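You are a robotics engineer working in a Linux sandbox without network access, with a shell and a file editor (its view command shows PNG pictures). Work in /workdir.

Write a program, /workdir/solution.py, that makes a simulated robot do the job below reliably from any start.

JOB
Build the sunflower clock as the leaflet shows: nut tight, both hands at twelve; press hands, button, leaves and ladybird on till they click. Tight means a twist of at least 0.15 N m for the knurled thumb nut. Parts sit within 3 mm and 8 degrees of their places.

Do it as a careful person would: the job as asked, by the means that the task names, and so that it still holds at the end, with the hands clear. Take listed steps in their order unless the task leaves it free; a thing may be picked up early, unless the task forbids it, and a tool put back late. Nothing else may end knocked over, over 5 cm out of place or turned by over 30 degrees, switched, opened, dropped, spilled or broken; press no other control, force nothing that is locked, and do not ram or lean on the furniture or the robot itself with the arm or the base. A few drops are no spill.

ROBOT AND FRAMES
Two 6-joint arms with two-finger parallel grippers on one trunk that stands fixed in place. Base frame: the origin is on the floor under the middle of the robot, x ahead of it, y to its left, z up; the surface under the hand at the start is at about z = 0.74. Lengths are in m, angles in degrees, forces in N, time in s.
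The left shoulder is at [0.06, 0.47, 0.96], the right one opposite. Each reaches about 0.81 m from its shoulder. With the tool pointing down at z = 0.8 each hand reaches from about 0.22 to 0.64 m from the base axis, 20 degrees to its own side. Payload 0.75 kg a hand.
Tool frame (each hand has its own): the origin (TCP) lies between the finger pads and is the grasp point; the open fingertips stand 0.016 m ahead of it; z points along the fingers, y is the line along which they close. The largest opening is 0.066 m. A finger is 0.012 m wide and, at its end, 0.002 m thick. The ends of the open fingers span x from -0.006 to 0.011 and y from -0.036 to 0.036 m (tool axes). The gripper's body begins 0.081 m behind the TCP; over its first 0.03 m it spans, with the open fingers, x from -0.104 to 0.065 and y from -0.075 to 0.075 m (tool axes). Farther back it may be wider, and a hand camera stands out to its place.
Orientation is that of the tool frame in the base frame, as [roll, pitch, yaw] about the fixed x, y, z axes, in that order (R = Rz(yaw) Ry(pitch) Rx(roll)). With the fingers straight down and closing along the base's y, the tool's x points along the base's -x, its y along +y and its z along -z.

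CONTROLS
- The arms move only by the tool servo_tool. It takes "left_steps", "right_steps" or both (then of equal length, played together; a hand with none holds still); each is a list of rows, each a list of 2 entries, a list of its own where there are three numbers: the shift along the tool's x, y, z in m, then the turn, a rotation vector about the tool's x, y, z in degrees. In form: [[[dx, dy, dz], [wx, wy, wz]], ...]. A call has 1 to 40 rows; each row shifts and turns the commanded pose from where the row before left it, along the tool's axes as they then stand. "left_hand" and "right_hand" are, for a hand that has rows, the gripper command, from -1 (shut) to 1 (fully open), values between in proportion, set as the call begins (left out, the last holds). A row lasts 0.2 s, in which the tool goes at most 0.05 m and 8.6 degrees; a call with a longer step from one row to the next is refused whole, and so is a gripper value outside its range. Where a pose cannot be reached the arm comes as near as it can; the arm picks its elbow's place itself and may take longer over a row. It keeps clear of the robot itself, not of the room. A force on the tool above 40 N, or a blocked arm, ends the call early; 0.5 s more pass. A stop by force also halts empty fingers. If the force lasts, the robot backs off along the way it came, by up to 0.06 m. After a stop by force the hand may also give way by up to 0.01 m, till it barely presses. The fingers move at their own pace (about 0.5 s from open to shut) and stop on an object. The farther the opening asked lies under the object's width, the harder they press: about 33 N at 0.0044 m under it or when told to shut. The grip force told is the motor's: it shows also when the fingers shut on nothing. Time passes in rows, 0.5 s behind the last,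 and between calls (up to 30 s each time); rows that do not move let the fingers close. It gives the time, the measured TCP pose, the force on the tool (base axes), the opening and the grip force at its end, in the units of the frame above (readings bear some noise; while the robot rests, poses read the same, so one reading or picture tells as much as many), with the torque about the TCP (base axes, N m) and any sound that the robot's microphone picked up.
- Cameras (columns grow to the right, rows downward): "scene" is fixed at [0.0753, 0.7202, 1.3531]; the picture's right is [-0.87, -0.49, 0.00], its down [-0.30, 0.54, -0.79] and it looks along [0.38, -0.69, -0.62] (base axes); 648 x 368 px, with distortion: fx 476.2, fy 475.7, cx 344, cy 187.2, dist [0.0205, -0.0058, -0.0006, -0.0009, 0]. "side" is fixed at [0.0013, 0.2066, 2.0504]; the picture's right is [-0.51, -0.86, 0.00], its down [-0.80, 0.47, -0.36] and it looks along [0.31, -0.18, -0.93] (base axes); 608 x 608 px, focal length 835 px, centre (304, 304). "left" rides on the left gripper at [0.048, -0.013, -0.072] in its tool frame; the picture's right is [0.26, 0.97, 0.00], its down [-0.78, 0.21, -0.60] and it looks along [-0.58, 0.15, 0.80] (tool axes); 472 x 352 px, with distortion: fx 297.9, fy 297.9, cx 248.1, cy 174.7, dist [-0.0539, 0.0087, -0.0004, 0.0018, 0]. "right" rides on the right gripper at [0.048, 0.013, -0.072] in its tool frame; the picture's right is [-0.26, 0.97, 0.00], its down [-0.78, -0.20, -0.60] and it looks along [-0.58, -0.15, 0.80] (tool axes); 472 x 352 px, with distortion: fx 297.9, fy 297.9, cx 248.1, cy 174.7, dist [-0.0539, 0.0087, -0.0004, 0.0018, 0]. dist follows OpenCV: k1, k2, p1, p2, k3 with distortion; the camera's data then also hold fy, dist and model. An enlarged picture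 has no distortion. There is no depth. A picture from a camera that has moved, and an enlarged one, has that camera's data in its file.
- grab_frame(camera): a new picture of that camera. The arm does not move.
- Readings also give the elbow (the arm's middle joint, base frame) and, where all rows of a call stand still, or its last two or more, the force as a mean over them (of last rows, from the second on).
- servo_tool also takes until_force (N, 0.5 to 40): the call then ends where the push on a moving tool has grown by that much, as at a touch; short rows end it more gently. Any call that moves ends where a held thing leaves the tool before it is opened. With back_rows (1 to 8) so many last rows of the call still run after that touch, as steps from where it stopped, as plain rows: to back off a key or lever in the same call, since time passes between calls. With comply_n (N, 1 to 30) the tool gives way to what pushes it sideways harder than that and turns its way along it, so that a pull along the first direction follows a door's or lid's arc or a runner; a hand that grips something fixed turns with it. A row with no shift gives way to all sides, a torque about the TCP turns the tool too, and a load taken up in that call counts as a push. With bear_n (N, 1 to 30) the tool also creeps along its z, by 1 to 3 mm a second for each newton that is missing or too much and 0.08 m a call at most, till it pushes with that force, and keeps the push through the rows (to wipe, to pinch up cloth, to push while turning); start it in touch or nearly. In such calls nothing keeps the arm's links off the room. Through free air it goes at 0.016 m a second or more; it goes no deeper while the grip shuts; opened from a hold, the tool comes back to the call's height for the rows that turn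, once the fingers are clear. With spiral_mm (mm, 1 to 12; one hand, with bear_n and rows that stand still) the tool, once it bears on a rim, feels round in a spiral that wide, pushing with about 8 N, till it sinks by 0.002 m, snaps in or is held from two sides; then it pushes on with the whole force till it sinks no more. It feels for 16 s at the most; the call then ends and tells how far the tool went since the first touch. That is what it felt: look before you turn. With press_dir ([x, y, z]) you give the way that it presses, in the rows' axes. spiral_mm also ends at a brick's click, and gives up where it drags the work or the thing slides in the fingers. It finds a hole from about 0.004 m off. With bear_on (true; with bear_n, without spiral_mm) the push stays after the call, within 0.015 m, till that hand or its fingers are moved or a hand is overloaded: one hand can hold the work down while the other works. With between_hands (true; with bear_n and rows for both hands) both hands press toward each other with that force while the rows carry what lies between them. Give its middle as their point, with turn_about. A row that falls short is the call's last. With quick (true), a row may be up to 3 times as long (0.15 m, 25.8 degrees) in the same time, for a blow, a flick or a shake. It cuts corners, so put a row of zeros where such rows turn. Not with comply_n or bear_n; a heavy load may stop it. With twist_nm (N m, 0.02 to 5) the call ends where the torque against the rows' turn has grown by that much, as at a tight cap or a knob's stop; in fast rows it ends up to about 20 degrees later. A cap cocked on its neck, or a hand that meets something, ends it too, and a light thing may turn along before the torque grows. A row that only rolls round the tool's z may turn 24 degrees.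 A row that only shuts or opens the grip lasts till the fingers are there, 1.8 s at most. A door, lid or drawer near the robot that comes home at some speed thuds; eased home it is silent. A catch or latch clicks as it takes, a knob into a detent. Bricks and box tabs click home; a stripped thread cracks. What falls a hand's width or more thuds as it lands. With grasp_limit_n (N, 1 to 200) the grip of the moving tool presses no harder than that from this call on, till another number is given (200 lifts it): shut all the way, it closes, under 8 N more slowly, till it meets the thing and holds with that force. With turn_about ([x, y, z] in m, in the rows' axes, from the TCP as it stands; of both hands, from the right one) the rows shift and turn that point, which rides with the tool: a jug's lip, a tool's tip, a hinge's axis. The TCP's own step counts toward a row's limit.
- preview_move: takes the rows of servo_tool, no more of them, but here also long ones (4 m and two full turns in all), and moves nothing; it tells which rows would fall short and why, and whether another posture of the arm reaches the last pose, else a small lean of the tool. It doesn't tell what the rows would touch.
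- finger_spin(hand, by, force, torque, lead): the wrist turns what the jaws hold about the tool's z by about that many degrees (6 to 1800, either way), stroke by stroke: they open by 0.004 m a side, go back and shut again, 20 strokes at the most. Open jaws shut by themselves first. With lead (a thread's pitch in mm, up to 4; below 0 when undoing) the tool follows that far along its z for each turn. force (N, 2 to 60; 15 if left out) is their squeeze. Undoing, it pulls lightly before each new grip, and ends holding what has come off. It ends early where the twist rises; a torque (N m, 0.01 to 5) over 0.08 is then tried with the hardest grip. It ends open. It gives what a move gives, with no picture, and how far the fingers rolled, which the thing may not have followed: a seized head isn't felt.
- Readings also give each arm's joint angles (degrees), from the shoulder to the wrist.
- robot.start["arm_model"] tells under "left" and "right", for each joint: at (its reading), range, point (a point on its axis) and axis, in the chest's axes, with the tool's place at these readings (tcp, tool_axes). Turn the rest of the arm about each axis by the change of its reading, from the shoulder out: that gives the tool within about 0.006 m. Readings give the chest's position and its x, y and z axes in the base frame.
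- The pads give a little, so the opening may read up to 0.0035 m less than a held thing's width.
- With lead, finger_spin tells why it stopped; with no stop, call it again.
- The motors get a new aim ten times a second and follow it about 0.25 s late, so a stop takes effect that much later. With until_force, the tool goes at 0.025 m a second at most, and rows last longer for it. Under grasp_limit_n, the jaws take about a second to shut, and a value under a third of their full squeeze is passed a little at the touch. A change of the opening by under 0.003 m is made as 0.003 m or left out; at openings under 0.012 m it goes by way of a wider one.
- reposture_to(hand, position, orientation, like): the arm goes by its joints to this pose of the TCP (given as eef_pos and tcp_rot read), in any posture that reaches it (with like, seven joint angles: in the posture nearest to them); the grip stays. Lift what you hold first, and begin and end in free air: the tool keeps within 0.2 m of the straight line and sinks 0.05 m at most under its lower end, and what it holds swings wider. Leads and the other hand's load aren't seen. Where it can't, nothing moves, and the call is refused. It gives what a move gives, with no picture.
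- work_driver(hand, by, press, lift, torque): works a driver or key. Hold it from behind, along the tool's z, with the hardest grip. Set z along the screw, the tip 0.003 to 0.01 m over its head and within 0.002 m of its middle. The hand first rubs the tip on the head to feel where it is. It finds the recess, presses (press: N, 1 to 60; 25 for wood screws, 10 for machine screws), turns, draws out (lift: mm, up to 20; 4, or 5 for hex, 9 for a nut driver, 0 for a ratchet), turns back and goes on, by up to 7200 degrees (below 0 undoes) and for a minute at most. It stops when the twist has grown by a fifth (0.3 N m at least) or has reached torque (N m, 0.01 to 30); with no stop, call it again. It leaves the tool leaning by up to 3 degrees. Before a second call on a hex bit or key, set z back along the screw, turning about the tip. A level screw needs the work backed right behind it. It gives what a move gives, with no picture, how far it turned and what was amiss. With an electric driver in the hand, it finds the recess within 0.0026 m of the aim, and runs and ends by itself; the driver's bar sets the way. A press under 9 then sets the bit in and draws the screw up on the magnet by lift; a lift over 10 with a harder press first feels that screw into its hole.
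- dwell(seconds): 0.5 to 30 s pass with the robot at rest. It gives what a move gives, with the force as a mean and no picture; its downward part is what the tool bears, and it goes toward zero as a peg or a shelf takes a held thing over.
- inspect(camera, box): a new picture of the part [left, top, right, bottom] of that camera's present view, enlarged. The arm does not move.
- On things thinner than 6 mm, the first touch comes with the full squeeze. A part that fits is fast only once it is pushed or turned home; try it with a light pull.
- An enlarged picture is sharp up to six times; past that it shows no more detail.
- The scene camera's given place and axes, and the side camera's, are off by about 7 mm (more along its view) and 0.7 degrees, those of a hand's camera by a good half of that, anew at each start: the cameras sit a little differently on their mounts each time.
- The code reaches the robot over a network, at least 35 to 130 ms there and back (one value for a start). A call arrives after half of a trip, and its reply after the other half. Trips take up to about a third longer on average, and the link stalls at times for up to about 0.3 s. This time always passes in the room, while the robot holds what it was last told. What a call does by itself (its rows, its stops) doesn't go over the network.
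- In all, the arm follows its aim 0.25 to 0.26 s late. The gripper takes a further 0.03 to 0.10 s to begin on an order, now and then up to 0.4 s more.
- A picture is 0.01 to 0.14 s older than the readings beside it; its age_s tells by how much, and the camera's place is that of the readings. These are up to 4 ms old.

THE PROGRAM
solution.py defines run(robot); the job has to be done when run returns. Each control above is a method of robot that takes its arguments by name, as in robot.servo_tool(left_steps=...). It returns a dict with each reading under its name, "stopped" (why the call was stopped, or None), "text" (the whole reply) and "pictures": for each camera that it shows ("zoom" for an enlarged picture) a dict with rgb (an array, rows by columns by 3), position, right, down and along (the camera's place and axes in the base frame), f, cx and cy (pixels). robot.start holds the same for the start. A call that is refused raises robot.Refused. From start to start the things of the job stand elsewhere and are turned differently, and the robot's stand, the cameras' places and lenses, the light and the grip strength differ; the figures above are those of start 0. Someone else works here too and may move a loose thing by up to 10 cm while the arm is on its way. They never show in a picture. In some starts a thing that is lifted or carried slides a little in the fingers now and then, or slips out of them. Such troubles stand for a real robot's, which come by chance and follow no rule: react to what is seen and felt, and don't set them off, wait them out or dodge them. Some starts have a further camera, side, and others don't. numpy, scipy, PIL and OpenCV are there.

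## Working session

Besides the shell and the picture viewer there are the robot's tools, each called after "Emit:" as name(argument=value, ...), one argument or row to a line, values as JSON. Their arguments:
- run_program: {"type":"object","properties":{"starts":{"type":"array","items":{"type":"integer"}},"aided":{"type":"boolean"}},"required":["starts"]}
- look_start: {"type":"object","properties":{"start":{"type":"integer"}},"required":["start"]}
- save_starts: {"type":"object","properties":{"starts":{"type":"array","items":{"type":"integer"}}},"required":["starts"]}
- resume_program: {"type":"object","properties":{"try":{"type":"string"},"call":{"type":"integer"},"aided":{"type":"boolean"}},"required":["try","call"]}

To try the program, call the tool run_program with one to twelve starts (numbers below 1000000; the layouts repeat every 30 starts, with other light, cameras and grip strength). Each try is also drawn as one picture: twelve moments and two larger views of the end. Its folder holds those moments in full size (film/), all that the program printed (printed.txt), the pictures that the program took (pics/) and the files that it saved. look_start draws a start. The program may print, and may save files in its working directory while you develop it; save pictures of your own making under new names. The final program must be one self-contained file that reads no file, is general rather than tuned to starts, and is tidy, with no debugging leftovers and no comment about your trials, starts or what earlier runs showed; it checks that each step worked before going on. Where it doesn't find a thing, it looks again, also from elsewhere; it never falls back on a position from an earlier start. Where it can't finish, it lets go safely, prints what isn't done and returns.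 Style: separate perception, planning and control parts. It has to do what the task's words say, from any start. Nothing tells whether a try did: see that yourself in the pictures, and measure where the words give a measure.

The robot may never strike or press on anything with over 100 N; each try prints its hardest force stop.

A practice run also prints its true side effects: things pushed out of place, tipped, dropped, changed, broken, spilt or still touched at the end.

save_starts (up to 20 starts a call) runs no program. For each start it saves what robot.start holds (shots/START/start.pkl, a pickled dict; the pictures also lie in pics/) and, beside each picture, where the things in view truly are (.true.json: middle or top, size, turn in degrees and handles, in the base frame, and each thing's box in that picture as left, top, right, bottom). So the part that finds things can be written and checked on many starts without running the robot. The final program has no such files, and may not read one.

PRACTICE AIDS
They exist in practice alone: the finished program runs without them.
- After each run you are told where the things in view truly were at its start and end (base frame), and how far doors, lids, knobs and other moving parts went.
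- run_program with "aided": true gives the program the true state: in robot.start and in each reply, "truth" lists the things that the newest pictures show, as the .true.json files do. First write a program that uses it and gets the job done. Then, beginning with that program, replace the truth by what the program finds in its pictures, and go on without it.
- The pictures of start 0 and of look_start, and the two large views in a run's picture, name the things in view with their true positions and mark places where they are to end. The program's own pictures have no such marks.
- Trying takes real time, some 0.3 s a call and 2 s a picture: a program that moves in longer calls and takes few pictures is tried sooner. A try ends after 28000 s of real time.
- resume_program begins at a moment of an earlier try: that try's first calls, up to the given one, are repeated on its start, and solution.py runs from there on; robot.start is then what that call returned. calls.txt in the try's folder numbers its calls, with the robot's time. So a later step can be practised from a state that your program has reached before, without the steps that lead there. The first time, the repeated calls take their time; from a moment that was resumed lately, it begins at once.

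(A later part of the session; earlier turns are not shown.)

```bash
cd /workdir; cat src/40_arm* src/30_kin*
```

```text
# =============================================================================
# Control: one arm with its hand and camera
# =============================================================================

def camera_pose(picture):
    return pose_of(picture['position'], nearest_rotation(np.c_[picture['right'], picture['down'], picture['along']]))


class Arm:
    """Moves one hand to true poses.

    Each joint's reading has a bias. With that known, the readings give the anchor of the frame `tool`; fits to the
    pictures correct the rest. The joints also stay behind their command, which is learned from the moves themselves.
    """
    PLAY = np.radians([0.11, 0.9, 0.33, 0.25, 0.25, 0.25])
    SAG = np.radians([0, 1.25, 0.25, 0, 0, 0])
    SPARE = np.radians([[1], [-1]])
    ROW_SHIFT, ROW_TURN, ROWS = 0.04, 7.5 * DEG, 40
    STILL = [[0, 0, 0], [0, 0, 0]]

    def __init__(self, robot, side):
        start = robot.start
        self.robot, self.side = robot, side
        chest = pose_of(start['chest position'], nearest_rotation(np.array(start['chest axes']).T))
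        self.kinematics = Kinematics(start['arm_model'][side], chest)
        lens = start['pictures'][side]
        self.focal, self.centre = lens['f'], np.array([lens['cx'], lens['cy']])
        self.picture_size = np.array(lens['rgb'].shape[1::-1])
        self.joints = self.kinematics.zero
        self.tool = Frame(np.eye(4))
        self.reset(np.zeros(6))
        self.told_camera = inverse(self.read_pose(start)) @ camera_pose(lens)
        self.camera = Frame(self.told_camera, self.tool)
        self.fingers = {s: Body([finger_shape(s), finger_root(s)], Frame(np.eye(4), self.tool)) for s in (-1, 1)}
        self.bodies = [Body([PALM], self.tool), *self.fingers.values()]
        self.clicks = 0
        self.note(start)
        self.lead, self.slack = -self.SAG, self.PLAY
        self.command = self.joints + self.lead

    # -- readings ---------------------------------------------------------------------------------------------------

    def read_pose(self, reply):
        angles = reply[f'{self.side}_tcp_rot']
        return pose_of(reply[f'{self.side}_eef_pos'], Rotation.from_euler('xyz', angles, degrees=True).as_matrix())

    def note(self, reply):
        self.reply = reply
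        self.clicks += any('snap' in line or 'click' in line for line in reply['text'].splitlines() if 'heard' in line)
        self.gap = reply[f'{self.side}_finger_gap']
        for side, finger in self.fingers.items():
            finger.frame.local = flat_pose(0, side * self.gap / 2)
        self.note_pose(self.read_pose(reply), np.radians(reply[f'{self.side}_joint angles'])[self.kinematics.real])

    def note_pose(self, read_pose, near):
        self.joints = self.kinematics.solve(read_pose, near)
        self.tool.local, self.tool.anchor = self.true_pose(self.joints), self.kinematics.pose(self.joints + self.bias)

    def reset(self, bias):
        """Sets the bias and drops the correction, which holds only near the posture in which it was measured."""
        self.bias = bias
        self.tool.local = self.tool.anchor = self.kinematics.pose(self.joints + bias)

    def correction(self):
        return self.tool.local @ inverse(self.tool.anchor)

    def true_pose(self, joints):
        return self.correction() @ self.kinematics.pose(joints + self.bias)

    def joints_for(self, pose, near=None):
        """The joint readings at which the tool truly has that pose, or comes nearest to it."""
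        pose = inverse(self.correction()) @ pose
        near = self.kinematics.rough_posture(pose) if near is None else near + self.bias
        return self.kinematics.solve(pose, near, self.kinematics.limits + self.bias + self.SPARE) - self.bias

    @property
    def pose(self):
        return self.tool.local

    def picture(self, points=None):
        """A picture that is enlarged to the given points."""
        full = self.picture_size
        corner, size = np.zeros(2), full
        if points is not None:
            local = apply(inverse(self.camera.world()), points)
            pixels = self.centre + self.focal * local[:, :2] / np.maximum(local[:, 2:], 0.01)
            low, high = np.clip([pixels.min(0), pixels.max(0)], 0, full)
            size = full * np.clip(((high - low) / full).max(), 1 / 6, 1)
            corner = np.clip((low + high - size) / 2, 0, full - size)
        box = [int(round(value)) for value in (*corner, *(corner + size))]
        picture = self.robot.inspect(camera=self.side, box=box)['pictures']['zoom']
        self.note_pose(camera_pose(picture) @ inverse(self.told_camera), self.joints)
        return View(picture, self.camera)

    # -- moves ------------------------------------------------------------------------------------------------------

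    def rows(self, commands, pace=1.0):
        """The rows that take the command through these joint angles."""
        rows, pose = [], self.kinematics.pose(self.command)
        for command in commands:
            step = step_between(pose, self.kinematics.pose(command))
            count = max(norm(step[:3]) / self.ROW_SHIFT, norm(step[3:]) / self.ROW_TURN,
                        np.abs(command - self.command).max() / self.ROW_TURN) / pace
            for joints in np.linspace(self.command, command, int(count) + 2)[1:]:
                step = step_between(pose, self.kinematics.pose(joints))
                rows.append([step[:3].tolist(), np.degrees(step[3:]).tolist()])
                pose = nudge(pose, step)
            self.command = command
        return rows

    def play(self, rows, **options):
        """Plays the rows; returns whether they all ran as given."""
        for first in range(0, len(rows), self.ROWS):
            self.note(self.robot.servo_tool(**{f'{self.side}_steps': rows[first:first + self.ROWS]}, **options))
            if self.reply['stopped']:
                self.command = self.joints
                return False
            if 'out of reach' in self.reply['text']:
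                self.command = self.joints + self.lead
                return False
        return True

    def follow(self, path, pace=1.0, free=True):
        """Goes through these joint angles.

        A joint that is to move is commanded ahead by its slack; one that is not rests in the middle of it. In free
        air, what the joints fall short by is made up for next time.
        """
        commands, before, ways = [], self.joints, np.zeros(6)
        for joints in path:
            moving = np.abs(joints - before) > 0.04 * DEG
            ways, before = np.where(moving, np.sign(joints - before), ways), np.where(moving, joints, before)
            commands.append(joints + self.lead + ways * self.slack)
        ran = self.play(self.rows(commands, pace))
        if ran and free:
            short = np.clip(path[-1] - self.joints, -DEG, DEG) * np.abs(ways)
            self.lead = self.lead + 0.4 * short
            self.slack = np.clip(self.slack + 0.12 * short * ways, 0.6 * self.PLAY, 1.5 * self.PLAY)
        return ran

    def line(self, pose, start=None):
        """The joint angles along the straight way to the pose."""
        path = [self.joints if start is None else start]
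        origin = self.true_pose(path[0])
        step = step_between(origin, pose)
        for share in np.linspace(0, 1, int(norm(step[:3]) / 0.03) + 2)[1:]:
            path.append(self.joints_for(nudge(origin, step * share), path[-1]))
        return path[1:]

    def glide(self, pose, pace=1.0, free=True):
        return self.follow(self.line(pose), pace, free)

    # -- fine moves of a point that is given in the tool's frame --------------------------------------------------------

    def levers(self, point):
        """How the point moves with each joint."""
        pose, jacobian = self.kinematics.forward(self.joints + self.bias)
        return jacobian[:3] + np.cross(jacobian[3:].T, pose[:3, :3] @ point).T

    def dip_way(self, point):
        """How the point moves for each metre that the shoulder alone lowers it."""
        lever = self.levers(point)[:, 1]
        return -lever / lever[2]

    def dip(self, point, depth, free=True):
        """Lowers the point by the shoulder alone, which leaves out the scatter of the other joints."""
        self.follow([self.joints - np.eye(6)[1] * depth / self.levers(point)[2, 1]], 0.06, free)

    def wrist_step(self, point, shift):
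        """The step of the two wrist joints, which are the finest, that shifts the point sideways."""
        return np.r_[0, 0, 0, np.linalg.solve(self.levers(point)[:2, 3:5], shift[:2]), 0]

    def settle(self, goal, point, sideways, upward):
        """Brings the point to where the goal has it, within these tolerances, in as many moves as that takes."""
        for count in range(12):
            miss = apply(goal, point) - apply(self.pose, point)
            askew = norm(turn_vector(inverse(goal) @ self.pose)) > (1.5 + 0.2 * count) * DEG
            if askew or norm(miss[:2]) > 4 * MM or abs(miss[2]) > 12 * MM:
                self.glide(goal, 0.25)
            elif abs(miss[2]) > upward:
                self.dip(point, -miss[2])
            elif norm(miss[:2]) > sideways:
                self.follow([self.joints + self.wrist_step(point, miss)])
            else:
                return

    def feel(self, point, reach, sink):
        """Rubs the point to and fro in a star, under the push of a dip, till it has sunk that far."""
        middle, floor = self.command, apply(self.pose, point)[2] - sink
        for angles in np.arange(12).reshape(-1, 2) * 75 * DEG:
            steps = [self.wrist_step(point, reach * heading(angle)) for angle in angles]
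            steps = [share * step + np.sign(share * step) * self.slack for step in steps for share in (1, 0, -1, 0)]
            self.play(self.rows([middle + step for step in steps], 0.06))
            if self.reply['stopped'] or apply(self.pose, point)[2] < floor:
                return

    # -- turning, pressing and gripping -------------------------------------------------------------------------------

    def roll_to(self, angle, pace=1.0, **options):
        """Turns the hand about its own axis, to that reading of the last joint."""
        return self.play(self.rows([np.r_[self.command[:5], angle]], pace), **options)

    def press(self, force):
        """Presses straight down with that force, and lets up again."""
        lower = self.joints_for(shifted(self.pose, -MM * UP), self.joints)
        way = unit(step_between(self.kinematics.pose(self.joints), self.kinematics.pose(lower))[:3])
        self.play([self.STILL] * 15, bear_n=force, press_dir=way.tolist())
        self.command = self.joints + self.lead

    def set_gap(self, gap):
        self.play([self.STILL] * 2, **{f'{self.side}_hand': float(np.clip(2 * gap / FULL_OPENING - 1, -1, 1))})

    def grip(self, force=200):
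        self.play([self.STILL] * 2, **{f'{self.side}_hand': -1.0}, grasp_limit_n=force)


# =============================================================================
# Planning: the arm's kinematics
# =============================================================================

class Kinematics:
    """One arm's six joints, from the model that the robot gives."""
    WEIGHTS = np.repeat([1.0, 0.15], 3)
    LEAST_BEND = 18 * DEG

    def __init__(self, model, chest):
        real = self.real = [k for k, axis in enumerate(model['axis']) if any(axis)]
        self.zero = np.radians(model['at'])[real]
        self.limits = np.radians(model['range'])[real].T
        self.points = apply(chest, np.array(model['point'])[real])
        self.axes = unit(np.array(model['axis'])[real]) @ chest[:3, :3].T
        self.tool = chest @ pose_of(model['tcp'], nearest_rotation(np.array(model['tool_axes']).T))
        self.shoulder, elbow, wrist = self.points[[1, 2, 4]]
        links = np.array([elbow - self.shoulder, wrist - elbow, self.tool[:3, 3] - wrist])
        self.lengths = norm(links)
        self.bearing = bearing_of(wrist - self.shoulder)
        self.slopes = np.arctan2(links[:, 2], links @ heading(self.bearing))
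        self.limits[0, 2] = self.zero[2] + self.slopes[1] - self.slopes[0] + self.LEAST_BEND

    def forward(self, joints):
        """The tool's pose and its Jacobian in base axes."""
        pose, points, axes = np.eye(4), [], []
        for point, axis, angle in zip(self.points, self.axes, joints - self.zero):
            points.append(apply(pose, point))
            axes.append(pose[:3, :3] @ axis)
            rotation = turn(axis * angle)
            pose = pose @ pose_of(point - rotation @ point, rotation)
        pose, axes = pose @ self.tool, np.array(axes)
        return pose, np.vstack([np.cross(axes, pose[:3, 3] - points).T, axes.T])

    def pose(self, joints):
        return self.forward(joints)[0]

    def correction(self, joints, target, damping=1e-4, movable=True):
        """A step of the joints toward the target that stays small where the wrist is stretched, and the error."""
        pose, jacobian = self.forward(joints)
        error = self.WEIGHTS * np.r_[target[:3, 3] - pose[:3, 3], turn_vector(target[:3, :3] @ pose[:3, :3].T)]
        jacobian = self.WEIGHTS[:, None] * jacobian * movable
        return np.linalg.solve(jacobian.T @ jacobian + damping * np.eye(6), jacobian.T @ error), norm(error)

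    def solve(self, target, joints, limits=(-np.inf, np.inf)):
        """The joints near the given ones, and within the limits, that come closest to the target."""
        joints = np.clip(joints, *limits)
        for _ in range(15):
            step, miss = self.correction(joints, target)
            if miss < 0.02 * MM:
                break
            blocked = np.where(step > 0, joints >= limits[1], joints <= limits[0])
            if blocked.any():
                step, _ = self.correction(joints, target, movable=~blocked)
            joints = np.clip(joints + step * min(1, 0.5 / max(np.abs(step).max(), 1e-9)), *limits)
        return joints

    def rough_posture(self, target):
        """The joints, with the elbow up and the forearm unrolled, that put the wrist where the target needs it."""
        away = target[:3, 3] - self.lengths[2] * target[:3, 2] - self.shoulder
        bearing, rise = bearing_of(away), np.arctan2(away[2], np.hypot(*away[:2]))
        bend = np.arccos(min(norm(away) / self.lengths[:2].sum(), 1))
        slopes = [rise + bend, rise - bend, np.arctan2(target[2, 2], target[:3, 2] @ heading(bearing))]
        joints = self.zero.copy()
        joints[0] += np.sign(self.axes[0, 2]) * wrap(bearing - self.bearing)
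        joints[[1, 2, 4]] -= np.diff(np.r_[0, slopes - self.slopes])
        roll = yaw_of(target @ HANGING) - yaw_of(self.tool @ HANGING) - bearing + self.bearing
        joints[3], joints[5] = 0, wrap(joints[5] + np.sign(self.axes[5, 2]) * roll)
        return joints

    def leeway(self, joints):
        """How far the joints stay from their limits, as an angle at the shoulder."""
        return (np.minimum(joints - self.limits[0], self.limits[1] - joints) * [1, 1, 0.5, 1, 1, 0.5]).min()
```

```bash
cd /workdir; cat src/50_job*
```

```text
# =============================================================================
# Control: finding, carrying and setting down
# =============================================================================

class Setback(Exception):
    """A step has not worked; the text says how."""


def require(condition, complaint):
    if not condition:
        raise Setback(complaint)


class Handler:
    """Finds the parts, and moves them about on the table."""
    REST = (0.30, 0.50, 1.05)
    VIEWPOINTS = ([(0.40, 0.28, 1.03), (0.22, 0.30, 1.03), (0.22, 0.10, 1.03), (0.38, 0.12, 1.03),
                   (0.42, 0.18, 0.97, 90), (0.28, 0.06, 0.93, 20)],
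                  [(0.30, 0.38, 1.03), (0.30, 0.20, 1.03, -30), (0.42, 0.05, 1.03), (0.20, 0.02, 1.03),
                   (0.30, 0.25, 1.0, 60)])
    SOFT_GRIP = 14

    def __init__(self, robot):
        self.arms = [Arm(robot, side) for side in ('left', 'right')]
        self.scene = Scene(self.arms)
        self.planner = None
        self.origins = {}

    def other(self, arm):
        return self.arms[arm is self.arms[0]]

    def calibrate(self, arm):
        for gap, slack in ((FULL_OPENING, 4), (25 * MM, 1)):
            arm.set_gap(gap)
            self.scene.calibrate(arm, slack)

    def survey(self):
        """Looks for all loose parts afresh, and again from elsewhere while one is in doubt."""
        scene = self.scene
        for arm in self.arms:
            self.rest(arm)
            arm.set_gap(FULL_OPENING)
        scene.forget_loose()
        for viewpoints in self.VIEWPOINTS:
            for arm in self.arms:
                for viewpoint in viewpoints:
                    arm.glide(Planner.viewpoint(arm, *viewpoint))
                    scene.spot(arm)
                arm.glide(Planner.viewpoint(arm, *self.REST))
            if all(part.certainty > 0.7 for part in scene.parts.values() if part.loose):
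                break
        require(scene.stalk.certainty, 'the stalk is not to be seen')
        scene.biases_known = True
        scene.map_strangers()
        self.planner = self.planner or Planner(scene)

    def travel(self, arm, goal, load=None):
        arm.reset(arm.bias)
        arm.follow(self.planner.way(arm, goal, load))
        require(not arm.reply['stopped'] and norm(arm.pose[:3, 3] - goal[:3, 3]) < 0.03, 'a move has ended early')

    def rest(self, arm):
        goal = Planner.viewpoint(arm, *self.REST)
        if self.planner is None:
            arm.glide(goal)
        elif norm(arm.pose[:3, 3] - goal[:3, 3]) > 0.05:
            self.travel(arm, goal)

    def sight(self, arm, part, doubt):
        return self.scene.sight(arm, part, doubt) or self.scene.sight(arm, part, 2.5 * doubt)

    def take(self, part, move, force=None):
        """Closes the fingers on a resting part."""
        arm, name = move.arm, part.kind.name
        self.rest(self.other(arm))
        self.travel(arm, shifted(part.pose @ move.hold, 0.07 * UP))
        arm.set_gap(opening_for(move.pinch))
        require(self.sight(arm, part, 10 * MM), f'the {name} is not where it was')
        arm.settle(shifted(part.pose @ move.hold, 0.02 * UP), FINGERTIPS, 2 * MM, 6 * MM)
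        require(self.sight(arm, part, 3 * MM), f'the {name} is lost from sight')
        for _ in range(4):
            arm.settle(part.pose @ move.hold, FINGERTIPS, 0.9 * MM, MM)
            self.sight(arm, part, 2 * MM)
            error = apply(inverse(part.pose @ move.hold) @ arm.pose, FINGERTIPS) - FINGERTIPS
            if np.abs(error).max() < 1.3 * MM:
                break
        arm.grip(force or (self.SOFT_GRIP if move.pinch.width > 45 else 200))
        require(-6 < arm.gap / MM - move.pinch.width < 3, f'the fingers have missed the {name}')
        self.scene.sight(arm, part, 3 * MM)
        self.origins[part] = replace(move, goal=part.pose)
        part.frame.attach(arm.tool)

    def holds(self, arm, part):
        return arm.gap / MM > 0.6 * self.origins[part].pinch.width

    def check_hold(self, arm, part):
        """Measures the part in the fingers, where it may have slid."""
        require(self.holds(arm, part), f'the {part.kind.name} has slipped out')
        require(any(self.scene.sight_held(arm, part, doubt * MM) for doubt in (2, 6)), f'the {part.kind.name} has slid')

    def pick(self, part, move):
        self.take(part, move)
        move.arm.glide(shifted(move.arm.pose, 0.03 * UP))
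        self.check_hold(move.arm, part)

    def set_down(self, part, move):
        arm = move.arm
        arm.glide(shifted(move.goal @ inverse(part.frame.local), -0.004 * UP), 0.3, free=False)
        arm.set_gap(opening_for(move.pinch))
        part.lay_flat()
        arm.glide(shifted(arm.pose, 0.05 * UP))

    def shift(self, part, move):
        """Carries the part to the goal; the stalk is slid there once it bears other parts."""
        require(move, f'there is no way to move the {part.kind.name}')
        if self.scene.riding(part.frame):
            self.take(part, move)
        else:
            self.pick(part, move)
            self.travel(move.arm, shifted(move.goal @ inverse(part.frame.local), 0.02 * UP), part)
            self.check_hold(move.arm, part)
        self.set_down(part, move)
        require(self.sight(move.arm, part, 6 * MM), f'the {part.kind.name} does not lie where it was put')

    def relay(self, part):
        """Moves the part to a place from which it can be built in, or nearer to that."""
        move = self.planner.parking(part, may_displace=part.radius > 0.05)
        require(move, f'there is no place for the {part.kind.name}')
        covered = footprint(part.kind, move.goal)
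        for other in self.planner.waiting():
            if other is not part and self.planner.gap(other, covered) < 5 * MM:
                self.shift(other, self.planner.parking(other, [covered]))
        self.shift(part, move)

    def make_room(self, margin):
        for part in self.planner.waiting():
            if self.planner.gap(part, clock_footprint(self.planner.site, part.kind)) < margin:
                self.relay(part)

    def place_stalk(self, kind):
        """Sees to it that the stalk lies where the hands can do that step, with room for the clock."""
        planner, stalk = self.planner, self.scene.stalk
        for _ in range(4):
            if planner.stalk_is_handy(kind):
                break
            planner.choose_site()
            self.make_room(planner.CLOCK_MARGIN)
            move = planner.transfer(stalk, [planner.site], (0, 15, 25, 33))
            if self.scene.riding(stalk.frame) or (move and move.cost < 14):
                self.shift(stalk, move)
            else:
                self.relay(stalk)
        require(planner.stalk_is_handy(kind), 'the stalk lies out of reach')
        planner.site = stalk.pose
        self.make_room(planner.CLOCK_MARGIN / 2)

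    def let_go(self, arm):
        """Frees the hand: a part that is on its post or on the table stays there, any other goes back to where it lay."""
        for part in self.scene.riding(arm.tool):
            origin = self.origins[part]
            if not self.holds(arm, part):
                part.forget()
            elif is_on_post(part, self.scene.stalk):
                part.frame.attach(self.scene.stalk.frame)
            elif part.pose[2, 3] < TABLE_Z + 6 * MM:
                part.lay_flat()
            else:
                arm.follow(self.planner.way(arm, shifted(origin.goal @ inverse(part.frame.local), 0.02 * UP), part))
                self.set_down(part, origin)
        arm.set_gap(min(arm.gap + 10 * MM, FULL_OPENING))
        arm.glide(shifted(arm.pose, UP * max(TABLE_Z + 0.14 - arm.pose[2, 3], 0)))


# =============================================================================
# Control: putting a part on its post
# =============================================================================

def is_on_post(part, stalk):
    place = apply(inverse(stalk.pose), part.pose[:3, 3]) / MM
    return part is not stalk and norm(place[:2] - part.kind.seat[:2]) < 4 and place[2] < part.kind.gates[0] - 1


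def is_home(part, above):
    """Whether a part on its post sits as the leaflet shows, and at most that far above where it should rest."""
    kind, pose = part.kind, part.frame.local
    offset = pose[:3, 3] - part.on_post(kind.rest * MM)[:3, 3]
    turned_by = wrap(yaw_of(pose), kind.period * DEG) if kind.period else 0
    return (norm(offset[:2]) < 2.2 * MM and -2.5 * MM < offset[2] < above and abs(turned_by) < 5 * DEG
            and tilt_of(pose) < (3.5 if part.radius > 0.025 else 7) * DEG)


class Fitting:
    """One hand brings a part to its seat on the stalk while the other looks on from the side."""
    PRESSES = (20, 26, 30)

    def __init__(self, handler, part, move):
        self.handler, self.scene, self.stalk = handler, handler.scene, handler.scene.stalk
        self.part, self.move = part, move
        self.arm, self.observer = move.arm, handler.other(move.arm)
        self.seat = inverse(self.stalk.pose) @ move.goal
        self.clicks = self.arm.clicks

    def offset(self):
        """Where the part is from its seat."""
        return step_between(self.stalk.pose @ self.seat, self.part.pose)

    def height(self):
        return self.seat[2, 3] + self.offset()[2]

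    def hole(self):
        """The foot of the part's hole in the tool's frame."""
        return self.part.frame.local[:3, 3]

    def has_clicked(self):
        return self.arm.clicks > self.clicks

    def hover(self, height):
        """The tool's pose that has the part over its seat, at that height on the stalk."""
        return self.stalk.pose @ shifted(self.seat, (height - self.seat[2, 3]) * UP) @ inverse(self.part.frame.local)

    def post_observer(self):
        handler, target = self.handler, apply(self.stalk.pose, self.seat[:3, 3] + 0.015 * UP)
        self.observer.set_gap(FULL_OPENING)
        busy = [self.arm.pose, self.hover(self.seat[2, 3])]
        handler.travel(self.observer, handler.planner.lookout(self.observer, target, busy))
        self.scene.sight(self.observer, self.stalk, 6 * MM, lying(0.5, 0.3))

    def droops(self):
        """The poses that the part takes if it swings about the line between the fingertips."""
        return [pose_of(FINGERTIPS, turn((0, angle * DEG, 0))) @ pose_of(-FINGERTIPS) @ self.part.frame.local
                for angle in ((3, -3, 7, -7) if self.part.kind in (RING, DIAL) else ())]

    def look(self):
        """Measures the part against the clock; a hand that has lost the clock from sight looks for it again."""
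        arms = (self.arm, self.observer)
        for slack in (floating(0.4, 0.8), floating(2, 4)):
            witnesses = self.scene.watch(arms, self.part, slack, self.droops())
            if witnesses == arms:
                break
            for arm in set(arms).difference(witnesses):
                self.scene.sight(arm, self.stalk, 12 * MM, lying(0.5, 0.3) if witnesses else None)
        require(self.handler.holds(self.arm, self.part), f'the {self.part.kind.name} has slipped out')
        return witnesses

    def run(self):
        handler, part, arm = self.handler, self.part, self.arm
        if part.loose:
            handler.pick(part, self.move)
            handler.travel(arm, self.hover((part.kind.gates[0] + 18) * MM), part)
            handler.check_hold(arm, part)
            require(handler.sight(arm, self.stalk, 10 * MM), 'the stalk is not where it was')
        else:
            handler.take(part, self.move)
        self.post_observer()
        require(self.look(), f'the {part.kind.name} is lost from sight')
        for gate in part.kind.gates:
            self.pass_gate(gate * MM)
        self.lower()
        for force in self.PRESSES:
            if part.kind.clicks and not self.has_clicked():
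                arm.press(force)
                self.look()
        self.release()

    def pass_gate(self, gate):
        """Takes the part down past a tip or a shoulder of the post, feeling for the hole where it is caught."""
        past = gate - (3 if self.part.kind in (RING, DIAL) else 1.5) * MM
        for attempt in range(8):
            if self.height() < past:
                return
            if attempt % 2 == 0 and (attempt or self.height() > gate + MM):
                self.aim(gate)
            self.arm.dip(self.hole(), self.height() - gate + 6 * MM, free=False)
            if attempt or self.height() > past:
                self.arm.feel(self.hole(), (2.2 + 0.2 * attempt) * MM, 2 * MM)
            require(self.look(), f'the {self.part.kind.name} is lost from sight')
        require(self.height() < past, f'the {self.part.kind.name} does not go on')

    def aim(self, gate):
        """Brings the hole just above the gate, to where a dip of the arm takes it through."""
        def goal():
            return shifted(self.hover(gate), -3 * MM * self.arm.dip_way(self.hole()))

        if self.height() > gate + 10 * MM:
            self.arm.settle(shifted(goal(), 3 * MM * UP), self.hole(), 1.5 * MM, 3 * MM)
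            self.look()
        self.arm.settle(goal(), self.hole(), 0.6 * MM, 1.8 * MM)

    def lower(self):
        """Takes the part down till it rests, and turns it the right way."""
        rest = self.part.kind.rest * MM
        for _ in range(3):
            if self.height() < rest + 2.5 * MM and abs(self.offset()[5]) < 1.5 * DEG:
                return
            self.arm.glide(self.hover(min(rest - 2 * MM, self.height())), 0.25, free=False)
            if not self.look():
                return

    def release(self):
        """Lets go, and measures where the part has come to rest."""
        arms, part = (self.arm, self.observer), self.part
        self.arm.set_gap((self.move.pinch.width + 8) * MM)
        part.frame.attach(self.stalk.frame)
        self.arm.glide(shifted(self.arm.pose, 0.03 * UP), 0.5)
        if not (self.scene.find_on_post(arms, part) or self.scene.sight(self.arm, part, 10 * MM)):
            part.forget()
            raise Setback(f'the {part.kind.name} is not on its post')
        if is_home(part, (0.7 if part.kind.clicks and not self.has_clicked() else 1.8) * MM):
            part.frame.anchor = part.on_post(part.kind.rest * MM)


# =============================================================================
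# Control: running the nut down
# =============================================================================

class Tightening:
    """One hand holds the stalk by its stem, and the other turns the nut, stroke by stroke."""
    STROKES = 24
    SWING = 135 * DEG
    TWIST = 0.25

    def __init__(self, handler):
        self.handler, self.scene = handler, handler.scene
        self.stalk, self.nut = self.scene.stalk, self.scene.parts[NUT]
        stem = apply(self.stalk.pose, np.array([STEM_END.x, STEM_END.y, 0]) * MM)
        self.holder, self.turner = sorted(handler.arms, key=lambda arm: norm(arm.kinematics.shoulder - stem))

    def look(self):
        arms, nut = (self.turner, self.holder), self.nut
        for _ in range(2):
            if self.scene.watch(arms, nut, [0.3, 0.3, 1, 0.3, 0.3, 5]):
                nut.frame.anchor = nut.on_post(NUT.seat[2] * MM + np.clip(self.gap(), 0, NUT.thread * MM))
                return
            for arm in arms:
                self.scene.sight(arm, self.stalk, 10 * MM)
        raise Setback('the thumb nut is lost from sight')

    def gap(self):
        """How far the nut is from the disc."""
        return self.nut.frame.local[2, 3] - NUT.seat[2] * MM

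    def round_nut(self, yaw):
        """The tool's pose that has the nut between the fingertips and on the wrist's axis."""
        hold = hold_of(Pinch(3, 0, max(3 - self.gap() / MM, 1.5), 0, 26), 0)
        return flat_pose(*self.nut.pose[:3, 3], yaw) @ hold

    def centre(self):
        turner = self.turner
        for _ in range(3):
            self.look()
            goal = self.round_nut(yaw_of(turner.pose @ HANGING))
            miss = norm(apply(goal, FINGERTIPS) - apply(turner.pose, FINGERTIPS))
            turner.settle(goal, FINGERTIPS, MM, 1.2 * MM)
            if miss < 5 * MM:
                return

    def stroke(self):
        """Turns the nut as far as the wrist goes; returns whether the twist has stopped it."""
        turner = self.turner
        turner.roll_to(-self.SWING)
        self.centre()
        turner.grip()
        if turner.gap > 20 * MM:
            turner.roll_to(self.SWING, twist_nm=self.TWIST)
        stopped = turner.gap > 20 * MM and 'torque' in (turner.reply['stopped'] or '')
        turner.set_gap(40 * MM)
        return stopped

    def run(self):
        handler, holder, turner = self.handler, self.holder, self.turner
        handler.take(self.stalk, Move(0, holder, STEM_END, hold_of(STEM_END, 42)), handler.SOFT_GRIP)
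        facing = bearing_of(turner.kinematics.shoulder - self.nut.pose[:3, 3])
        handler.travel(turner, shifted(self.round_nut(facing), 0.06 * UP))
        turner.set_gap(40 * MM)
        require(self.scene.sight(turner, self.stalk, 6 * MM, lying(0.5, 0.3)), 'the stalk is not where it was')
        turner.settle(shifted(self.round_nut(facing), 0.015 * UP), FINGERTIPS, 2 * MM, 4 * MM)
        tight = any(self.stroke() and self.gap() < 1.5 * MM for _ in range(self.STROKES))
        require(tight, 'the thumb nut does not get tight')
        self.nut.frame.local = self.nut.frame.anchor = self.nut.on_post(NUT.seat[2] * MM)
        for arm in (turner, holder):
            handler.let_go(arm)


# =============================================================================
# Control: the job
# =============================================================================

class Job:
    SETBACKS = 10

    def __init__(self, robot):
        self.troubles = (Setback, robot.Refused)
        self.handler = Handler(robot)
        self.scene = self.handler.scene
        self.tight = False

    def undone(self):
        return [kind for kind in STEPS if not self.scene.parts[kind].seated or (kind is NUT and not self.tight)]

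    def build_in(self, part):
        handler = self.handler
        require(part.certainty, f'the {part.kind.name} is not to be seen')
        for attempt in range(4):
            move = handler.planner.mounting(part)
            if not part.loose or (move and move.cost < 7 + 2 * attempt):
                break
            handler.relay(part)
        for _ in range(3):
            move = handler.planner.mounting(part)
            require(move, f'the {part.kind.name} lies out of reach')
            Fitting(handler, part, move).run()
            if part.seated:
                return
        raise Setback(f'the {part.kind.name} is not home')

    def step(self, kind):
        part = self.scene.parts[kind]
        self.handler.place_stalk(kind)
        if part.seated:
            Tightening(self.handler).run()
            self.tight = True
        else:
            self.build_in(part)

    def attempt(self, action, *arguments):
        """Runs the action; returns whether it went well, and says so if it did not."""
        try:
            action(*arguments)
        except self.troubles as trouble:
            print(f'Setback: {trouble}.')
            return False
        return True

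    def build(self):
        self.handler.survey()
        while self.undone():
            self.step(self.undone()[0])

    def run(self):
        handler = self.handler
        for arm in handler.arms:
            self.attempt(handler.calibrate, arm)
        for _ in range(self.SETBACKS):
            if self.attempt(self.build):
                break
            for arm in handler.arms:
                self.attempt(handler.let_go, arm)
        for arm in handler.arms:
            self.attempt(handler.rest, arm)
        undone = ', '.join(kind.name for kind in self.undone())
        print(f'Not done: {undone}.' if undone else 'The clock is built.')


def run(robot):
    Job(robot).run()
```

```bash
cd /workdir; cat src/20_track* src/22_colour*
```

```text
# =============================================================================
# Perception: fitting shapes to the edges in pictures
# =============================================================================

class Frame:
    """A pose relative to a parent frame. An anchor is a pose that the frame is known to stay near."""

    def __init__(self, local, parent=None):
        self.local, self.parent, self.anchor = local, parent, None

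    def world(self):
        return self.local if self.parent is None else self.parent.world() @ self.local

    def chain(self):
        return [self] + (self.parent.chain() if self.parent else [])

    def attach(self, parent):
        """Makes the frame ride on another one, or on none, from where it is."""
        self.local = self.world() if parent is None else inverse(parent.world()) @ self.world()
        self.parent, self.anchor = parent, None


class Body:
    """Solids that ride on a frame."""

    def __init__(self, solids, frame):
        self.solids, self.frame = solids, frame
        self.hull = np.vstack([solid.hull_points() for solid in solids])
        self.middle = (self.hull.min(0) + self.hull.max(0)) / 2
        self.radius = norm(self.hull - self.middle).max()

    def world_hull(self):
        return apply(self.frame.world(), self.hull)

    def hides(self, points, eye):
        """Which of the world points the body hides from the eye."""
        to_body = inverse(self.frame.world())
        points, eye = apply(to_body, points), apply(to_body, eye)
        near = np.flatnonzero(norm(np.cross(unit(points - eye), self.middle - eye)) < self.radius)
        result = np.zeros(len(points), bool)
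        if len(near):
            result[near] = np.any([solid.hides(points[near], eye) for solid in self.solids], axis=0)
        return result


def balance(normals):
    """Weights, summing to one, under which edges of a rare direction count as much as those of a common one."""
    weights = (normals @ np.linalg.inv(normals.T @ normals + 15 * np.eye(2)) * normals).sum(1)
    return weights / max(weights.sum(), 1e-9)


def hidden(points, eye, bodies):
    return np.any([body.hides(points, eye) for body in bodies], axis=0)


class View:
    """An enlarged picture, which has no distortion, and the frame of the camera that took it."""

    def __init__(self, picture, frame):
        self.rgb = np.asarray(picture['rgb'])
        self.image = cv2.GaussianBlur(self.rgb.astype(np.float32), (0, 0), 0.7)
        self.focal = float(picture['f'])
        self.centre = np.array([picture['cx'], picture['cy']], float) - 0.5
        self.size = np.array(self.rgb.shape[1::-1])
        self.frame = frame
        self.fields = {}

    def eye(self):
        return self.frame.world()[:3, 3]

    def project(self, points):
        local = apply(inverse(self.frame.world()), points)
        return self.centre + self.focal * local[..., :2] / np.maximum(local[..., 2:], 1e-3)

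    def inside(self, pixels, margin=0):
        return ((pixels >= margin) & (pixels <= self.size - 1 - margin)).all(-1)

    def scale_at(self, point):
        """Pixels per metre."""
        return self.focal / max(norm(point - self.eye()), 0.03)

    def sample(self, pixels):
        pixels = np.ascontiguousarray(pixels, np.float32)
        return cv2.remap(self.image, pixels[..., 0], pixels[..., 1], cv2.INTER_LINEAR, borderMode=cv2.BORDER_REPLICATE)

    def edge_fields(self, shrink, border):
        """For eight directions, how clearly each pixel of the shrunk picture lies on an edge across that direction."""
        if (shrink, border) not in self.fields:
            image = cv2.resize(self.image, None, fx=1 / shrink, fy=1 / shrink, interpolation=cv2.INTER_AREA)
            image = cv2.GaussianBlur(image, (0, 0), 0.8)
            dx, dy = (cv2.Sobel(image, cv2.CV_32F, a, 1 - a, scale=1 / 8) for a in (1, 0))
            xx, xy, yy = (dx * dx).sum(2), (dx * dy).sum(2), (dy * dy).sum(2)
            fields = []
            for angle in np.arange(8) * np.pi / 8:
                across = np.cos(angle) ** 2 * xx + np.sin(2 * angle) * xy + np.sin(angle) ** 2 * yy
                field = across / (xx + yy + 1) * np.sqrt(np.maximum(across, 0) / (xx + yy + 150))
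                fields.append(np.pad(np.float32(field), border))
            self.fields[shrink, border] = fields
        return self.fields[shrink, border]

    def best_place(self, pixels, normals, reach, zoom, spin):
        """The points as they lie best on edges, when shifted by up to reach pixels, zoomed and spun by up to that much."""
        shrink = max(1.5, round(reach / 18, 1))
        span = int(np.ceil(reach / shrink))
        fields = self.edge_fields(shrink, 2 * span)
        every = max(1, len(pixels) // 120)
        angles, weights = np.arctan2(normals[::every, 1], normals[::every, 0]), balance(normals)[::every]
        bins = np.round(angles / np.pi * len(fields)).astype(int) % len(fields)
        middle = pixels.mean(0)
        spokes = (pixels - middle) @ [1, 1j]
        pitch = 2.5 * shrink / np.abs(spokes).max()
        grid = np.arange(-span, span + 1) / span
        nearness = 1 - 0.1 * (grid[:, None] ** 2 + grid ** 2)
        trials = []
        for a, b in itertools.product(*(np.linspace(-1, 1, 2 * n + 1) if n else [0] for n in
                                        (min(round(zoom / pitch), 5), min(round(spin / pitch), 5)))):
            moved = spokes * np.exp(a * zoom + 1j * b * spin)
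            moved = middle + np.c_[moved.real, moved.imag]
            cells = np.round((moved[::every] + 0.5) / shrink - 0.5).astype(int) + span
            cells = np.clip(cells, 0, np.array(fields[0].shape[::-1]) - 2 * span - 1)
            windows = np.array([fields[k][y:y + 2 * span + 1, x:x + 2 * span + 1] for k, (x, y) in zip(bins, cells)])
            total = nearness * np.tensordot(np.float32(weights), windows, 1)
            y, x = np.unravel_index(total.argmax(), total.shape)
            trials.append((total.max() * (1 - 0.05 * (a * a + b * b)), moved + (np.array([x, y]) - span) * shrink))
        return max(trials, key=lambda trial: trial[0])[1]


class Outline:
    """The edge points of one body that one view shows, and where the picture has them."""
    SPACING = 4.0
    MIN_CONTRAST = 3.5

    def __init__(self, view, body, hiders):
        self.view, self.body = view, body
        pose, eye = body.frame.world(), view.eye()
        self.scale = view.scale_at(apply(pose, body.middle))
        spacing = max(self.SPACING / self.scale, 0.3 * MM)
        edges = [solid.edges(apply(inverse(pose), eye), spacing) for solid in body.solids]
        points, tangents = (np.vstack(e) for e in zip(*edges))
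        world = apply(pose, points)
        self.kept = np.flatnonzero(view.inside(view.project(world), 3))
        self.kept = self.kept[~hidden(world[self.kept], eye, hiders)]
        self.points, self.tangents = points[self.kept], tangents[self.kept]
        self.targets = self.normals = self.found = None

    def projected(self):
        pose = self.body.frame.world()
        pixels = self.view.project(apply(pose, self.points))
        ways = unit(self.view.project(apply(pose, self.points + 1e-4 * self.tangents)) - pixels)
        return pixels, ways[:, ::-1] * [1, -1]

    def search(self, reach):
        """Looks along each normal, so many pixels far, for the nearest clear edge that runs the right way."""
        pixels, self.normals = self.projected()
        offsets = np.arange(-np.ceil(reach) - 2, np.ceil(reach) + 2.1, 0.5)
        lines = pixels[:, None] + offsets[None, :, None] * self.normals[:, None]
        sideways = 1.2 * (self.normals[:, ::-1] * [1, -1])[:, None]
        left, middle, right = (self.view.sample(lines + k * sideways) for k in (-1, 0, 1))
        profile = (left + middle + right) / 3
        across = norm(profile[:, 4:] - profile[:, :-4]) / 2
        lengthwise = norm(right - left)[:, 2:-2] / 2.4
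        offsets = offsets[2:-2]
        before, peak, after = across[:, :-2], across[:, 1:-1], across[:, 2:]
        good = (peak >= before) & (peak > after) & (peak > self.MIN_CONTRAST) & (lengthwise[:, 1:-1] < 0.6 * peak + 1)
        merit = good * np.sqrt(np.minimum(peak, 30)) * np.exp(-(offsets[1:-1] / reach) ** 2)
        rows, best = np.arange(len(pixels)), merit.argmax(1)
        before, peak, after = before[rows, best], peak[rows, best], after[rows, best]
        offset = offsets[1:-1][best] + 0.25 * (before - after) / np.minimum(before - 2 * peak + after, -1e-6)
        self.found = merit[rows, best] > 0
        self.targets = pixels + np.where(self.found, offset, 0)[:, None] * self.normals

    def residuals(self):
        pixels = self.view.project(apply(self.body.frame.world(), self.points))
        return ((self.targets - pixels) * self.normals).sum(1)

    def jacobians(self, free):
        """For each free frame, how far a step of it moves the points along their normals, in pixels."""
        camera = self.view.frame.world()
        world = apply(self.body.frame.world(), self.points)
        local = apply(inverse(camera), world)
        depth = local[:, 2:]
        pull = np.c_[self.normals, -(self.normals * local[:, :2]).sum(1, keepdims=True) / depth]
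        pull = pull * self.view.focal / depth @ camera[:3, :3].T
        on_body, on_camera = self.body.frame.chain(), self.view.frame.chain()
        for frame in on_body + on_camera:
            sign = (frame in on_body) - (frame in on_camera)
            if sign and frame in free:
                pose = frame.world()
                yield frame, sign * np.c_[pull @ pose[:3, :3], np.cross(world - pose[:3, 3], pull) @ pose[:3, :3]]

    def noise(self):
        """How far off, in pixels, a rightly matched point may lie."""
        return np.hypot(0.5, 0.05 * MM * self.scale)

    def matches(self):
        return self.found & (np.abs(self.residuals()) < 2 * self.noise())


class Fit:
    """Moves free frames until the edges of the tracked bodies lie on those in the views.

    The bodies come in groups that keep together. Each free frame has a slack: how far it may be from its anchor, or
    else from where it was, in mm and degrees along its own axes.
    """

    def __init__(self, views, groups, hiders, slack):
        self.views, self.groups, self.hiders = views, groups, hiders
        self.before = {frame: frame.local for frame in slack}
        self.priors = {frame: frame.local if frame.anchor is None else frame.anchor for frame in slack}
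        self.slots = {frame: slice(6 * k, 6 * k + 6) for k, frame in enumerate(slack)}
        self.stiffness = np.concatenate([np.repeat([MM, DEG], 3) * slack[frame] for frame in slack]) ** -2.0
        self.outlines = []

    def visible(self, views, bodies):
        outlines = [Outline(view, body, self.hiders) for view in views for body in bodies]
        return [outline for outline in outlines if len(outline.points) >= 6]

    def catch(self, reach, spin=4 * DEG):
        """Brings each group within a few pixels of where the views show it, from that far off."""
        caught, farthest = [], 0
        for view, group in itertools.product(self.views, self.groups):
            outlines = self.visible([view], group)
            if sum(len(outline.points) for outline in outlines) < 20:
                continue
            pixels, normals = (np.vstack(values) for values in zip(*(outline.projected() for outline in outlines)))
            reach_pixels = reach * outlines[0].scale
            targets = view.best_place(pixels, normals, reach_pixels, reach_pixels / view.focal, spin)
            farthest = max(farthest, norm(targets - pixels).max())
            for outline in outlines:
                count = len(outline.points)
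                outline.normals, outline.found = outline.projected()[1], np.ones(count, bool)
                outline.targets, targets = targets[:count], targets[count:]
            caught += outlines
        for softness in np.geomspace(farthest + 3, 3, 5):
            self.step(caught, softness)
        return self

    def refine(self, reaches=(10, 6, 3, 2)):
        """Searches for the edges, so many pixels far in each round, and closes in on them."""
        for reach in reaches:
            self.outlines = self.visible(self.views, sum(self.groups, []))
            for outline in self.outlines:
                outline.search(max(reach, 3 * outline.noise()))
            for softness in (reach / 2, reach / 3, reach / 4):
                self.step(self.outlines, softness)
        return self

    def solve(self, reach, spin=4 * DEG, starts=()):
        """Tries from where things are expected, then from other starts, till every view bears every group out.

        A start gives other poses to some frames. The best try stays.
        """
        tries = []
        plan = [({}, 0, 0.62), *((start, 0, 0.62) for start in starts), ({}, reach, 0.5), ({}, 2 * reach, 0)]
        for start, far, enough in plan:
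            self.place({**self.before, **start})
            if far:
                self.catch(far, spin)
            self.refine((9, 6, 3, 2))
            shares = self.shares() or [0]
            poses = {frame: frame.local for frame in self.before}
            tries.append((np.mean(shares) - 0.02 * bool(tries), min(shares), poses, self.outlines))
            _, worst, poses, outlines = max(tries, key=lambda attempt: attempt[0])
            if worst >= enough:
                break
        self.place(poses)
        self.outlines = outlines
        return self

    def step(self, outlines, softness):
        """One robust Gauss-Newton step."""
        normal = np.diag(self.stiffness)
        gradient = -self.stiffness * np.concatenate([step_between(p, frame.local) for frame, p in self.priors.items()])
        for outline in outlines:
            residuals = outline.residuals()
            spread = max(outline.noise(), softness)
            weights = outline.found / (1 + (residuals / (1.5 * spread)) ** 2) ** 2 / (2 * min(spread, 3)) ** 2
            rows = np.zeros((len(residuals), len(gradient)))
            for frame, block in outline.jacobians(self.slots):
                rows[:, self.slots[frame]] = block
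            normal += rows.T @ (rows * weights[:, None])
            gradient += rows.T @ (weights * residuals)
        step = np.linalg.solve(normal, gradient)
        for frame, slot in self.slots.items():
            frame.local = nudge(frame.local, step[slot])

    def support(self, group, view):
        """The share of the group's edge points that the view bears out, and their number."""
        outlines = [outline for outline in self.outlines if outline.body in group and outline.view is view]
        if not outlines:
            return 0.0, 0
        matches = np.concatenate([outline.matches() for outline in outlines])
        return matches @ balance(np.vstack([outline.normals for outline in outlines])), len(matches)

    def shares(self):
        supports = [self.support(group, view) for view, group in itertools.product(self.views, self.groups)]
        return [share for share, count in supports if count >= 30]

    def agreement(self, group):
        """How well the views bear the group out; little where they hardly show it."""
        shares, counts = np.array([self.support(group, view) for view in self.views]).T
        weights = np.minimum(counts, 100)
        return shares @ weights / max(weights.sum(), 20)

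    def keep(self, least=0.5):
        """Whether the pictures bear out every group; if not, the frames go back to where they were."""
        kept = (all(self.agreement(group) >= least for group in self.groups)
                and all(share >= 0.6 * least for share in self.shares()))
        if not kept:
            self.place(self.before)
        return kept

    @staticmethod
    def place(poses):
        for frame, pose in poses.items():
            frame.local = pose


# =============================================================================
# Perception: spotting parts by their colour
# =============================================================================

# Colours as multiples of the table's red, green and blue, which takes out the light and the camera's cast.
COLOURS = {
    'table': [(1, 1, 1), (0.6, 0.6, 0.6)],
    'dark': [(0.15, 0.15, 0.15)],
    'white': [(1.6, 1.75, 1.9)],
    'green': [(0.4, 0.88, 0.69)],
    'orange': [(1.48, 0.95, 0.47)],
    'yellow': [(1.47, 1.34, 0.45)],
    'brown': [(0.69, 0.55, 0.47), (0.45, 0.33, 0.3)],
    'ochre': [(1.14, 1.03, 0.66), (1.55, 1.55, 1.02)],
    'red': [(1.14, 0.4, 0.47)],
    'blue': [(0.34, 0.56, 1.38)],
    'slate': [(0.5, 0.7, 1.0)],
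}
PLAIN = ('table', 'dark', 'white')

CELL = 1.5 * MM
MAP_CORNER, MAP_SHAPE = np.array([0.1, -0.5]), (760, 440)


def cells_of(points):
    """Rows and columns on the map of the table."""
    cells = np.clip(np.round((points[..., :2] - MAP_CORNER) / CELL).astype(int), 0, np.array(MAP_SHAPE[::-1]) - 1)
    return cells[..., 1], cells[..., 0]


def look_up(table_map, points):
    return table_map[cells_of(points)]


def disc_mask(radius):
    return cv2.getStructuringElement(cv2.MORPH_ELLIPSE, (2 * round(radius / CELL) + 1,) * 2)


def colour_features(rgb):
    red, green, blue = np.moveaxis(np.log(np.asarray(rgb, np.float32) + 0.05), -1, 0)
    return np.stack([red - green, blue - green, 0.3 * green], -1)


def table_colour(view):
    """The commonest light colour that the view has where the kit lies."""
    points = [(x, y, TABLE_Z) for x in np.arange(0.28, 0.55, 0.01) for y in np.arange(-0.2, 0.35, 0.01)]
    pixels = view.project(np.array(points))
    colours = view.sample(pixels[view.inside(pixels)][None])[0]
    colours = colours[colours.min(1) > 50]
    features = colour_features(colours / 128)
    alike = norm(features[:, None] - features) < 0.06
    return np.median(colours[alike[alike.sum(1).argmax()]], axis=0)


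class ColourView:
    """A view with a colour's name for each pixel."""

    def __init__(self, view, table):
        self.view = view
        names, samples = zip(*[(name, sample) for name in COLOURS for sample in COLOURS[name]])
        features = colour_features(view.image / table)
        self.names = np.array(names)
        self.labels = np.argmin([((features - f) ** 2).sum(-1) for f in colour_features(samples)], axis=0)

    def mask(self, colours):
        return np.isin(self.names, colours)[self.labels].astype(np.uint8)

    def from_above(self, mask, height):
        """The mask on the map of the table, for things of that height."""
        to_camera = inverse(self.view.frame.world())
        plane = to_camera[:3] @ np.array([[CELL, 0, MAP_CORNER[0]], [0, CELL, MAP_CORNER[1]],
                                          [0, 0, TABLE_Z + height], [0, 0, 1]])
        lens = np.array([[self.view.focal, 0, self.view.centre[0]], [0, self.view.focal, self.view.centre[1]], [0, 0, 1]])
        top = cv2.warpPerspective(mask * np.float32(1), lens @ plane, MAP_SHAPE[::-1],
                                  flags=cv2.INTER_LINEAR | cv2.WARP_INVERSE_MAP)
        rows, columns = np.ogrid[:MAP_SHAPE[0], :MAP_SHAPE[1]]
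        depth = plane[2, 0] * columns + plane[2, 1] * rows + plane[2, 2]
        return ((top > 0.5) & (depth > 0) & (depth < 0.65)).astype(np.uint8)

    def candidates(self, kind):
        """Poses on the table where the part's colour has about its shape, the best first."""
        top = self.from_above(self.mask(kind.colours), 0.8 * kind.solids[0].top)
        stencils = stencils_of(kind)
        reach = len(stencils[0][1]) // 2
        area = (stencils[0][1] > 0).sum()
        count, _, boxes, _ = cv2.connectedComponentsWithStats(cv2.dilate(top, disc_mask(CELL)))
        padded = np.pad(np.float32(top), 2 * reach)
        found = []
        for left, upper, width, height, size in boxes[1:]:
            if size > 0.45 * area:
                margin = reach // 3
                window = padded[upper + reach - margin:upper + height + 3 * reach + margin,
                                left + reach - margin:left + width + 3 * reach + margin]
                peaks = [(*cv2.minMaxLoc(cv2.matchTemplate(window, stencil, cv2.TM_CCORR))[1::2], yaw)
                         for yaw, stencil in stencils]
                merit, cell, yaw = max(peaks)
                place = MAP_CORNER + (np.add(cell, (left, upper)) - margin) * CELL
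                found.append((merit, flat_pose(*place, TABLE_Z, yaw)))
        paper = cv2.blur(np.float32(self.from_above(self.mask(['white']), 0)), (35, 35))
        return [pose for merit, pose in sorted(found, key=lambda item: -item[0])
                if merit > 0.35 and look_up(paper, pose[:3, 3]) < 0.35]

    def share(self, body, colours, hiders):
        """How much of the body's visible top has one of the colours."""
        points = apply(body.frame.world(), body.kind.skin)
        pixels = self.view.project(points)
        shown = self.view.inside(pixels) & ~hidden(points, self.view.eye(), hiders)
        columns, rows = np.round(pixels[shown]).astype(int).T
        return self.mask(colours)[rows, columns].sum() / max(shown.sum(), 1)


@functools.lru_cache(maxsize=None)
def stencils_of(kind):
    """For some turns of the part, weights that count for its footprint and against what lies round it."""
    reach = int((norm(kind.skin[:, :2]).max() + 10 * MM) / CELL)
    grid = np.dstack([*np.meshgrid(*[np.arange(-reach, reach + 1) * CELL] * 2), np.full((2 * reach + 1,) * 2, MM)])
    period = 30 if len(kind.lookalikes) > 1 else kind.period
    stencils = []
    for yaw in np.arange(0, max(period, 1), min(10, max(period, 1) / 6 if period else 10)) * DEG:
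        points = apply(flat_pose(0, 0, 0, -yaw), grid)
        inside = np.any([solid.contains(points) for solid in kind.solids], axis=0).astype(np.uint8)
        around = cv2.dilate(inside, disc_mask(8 * MM)) - cv2.dilate(inside, disc_mask(2 * MM))
        stencils.append((yaw, np.float32(inside / inside.sum() - around / around.sum())))
    return stencils
```

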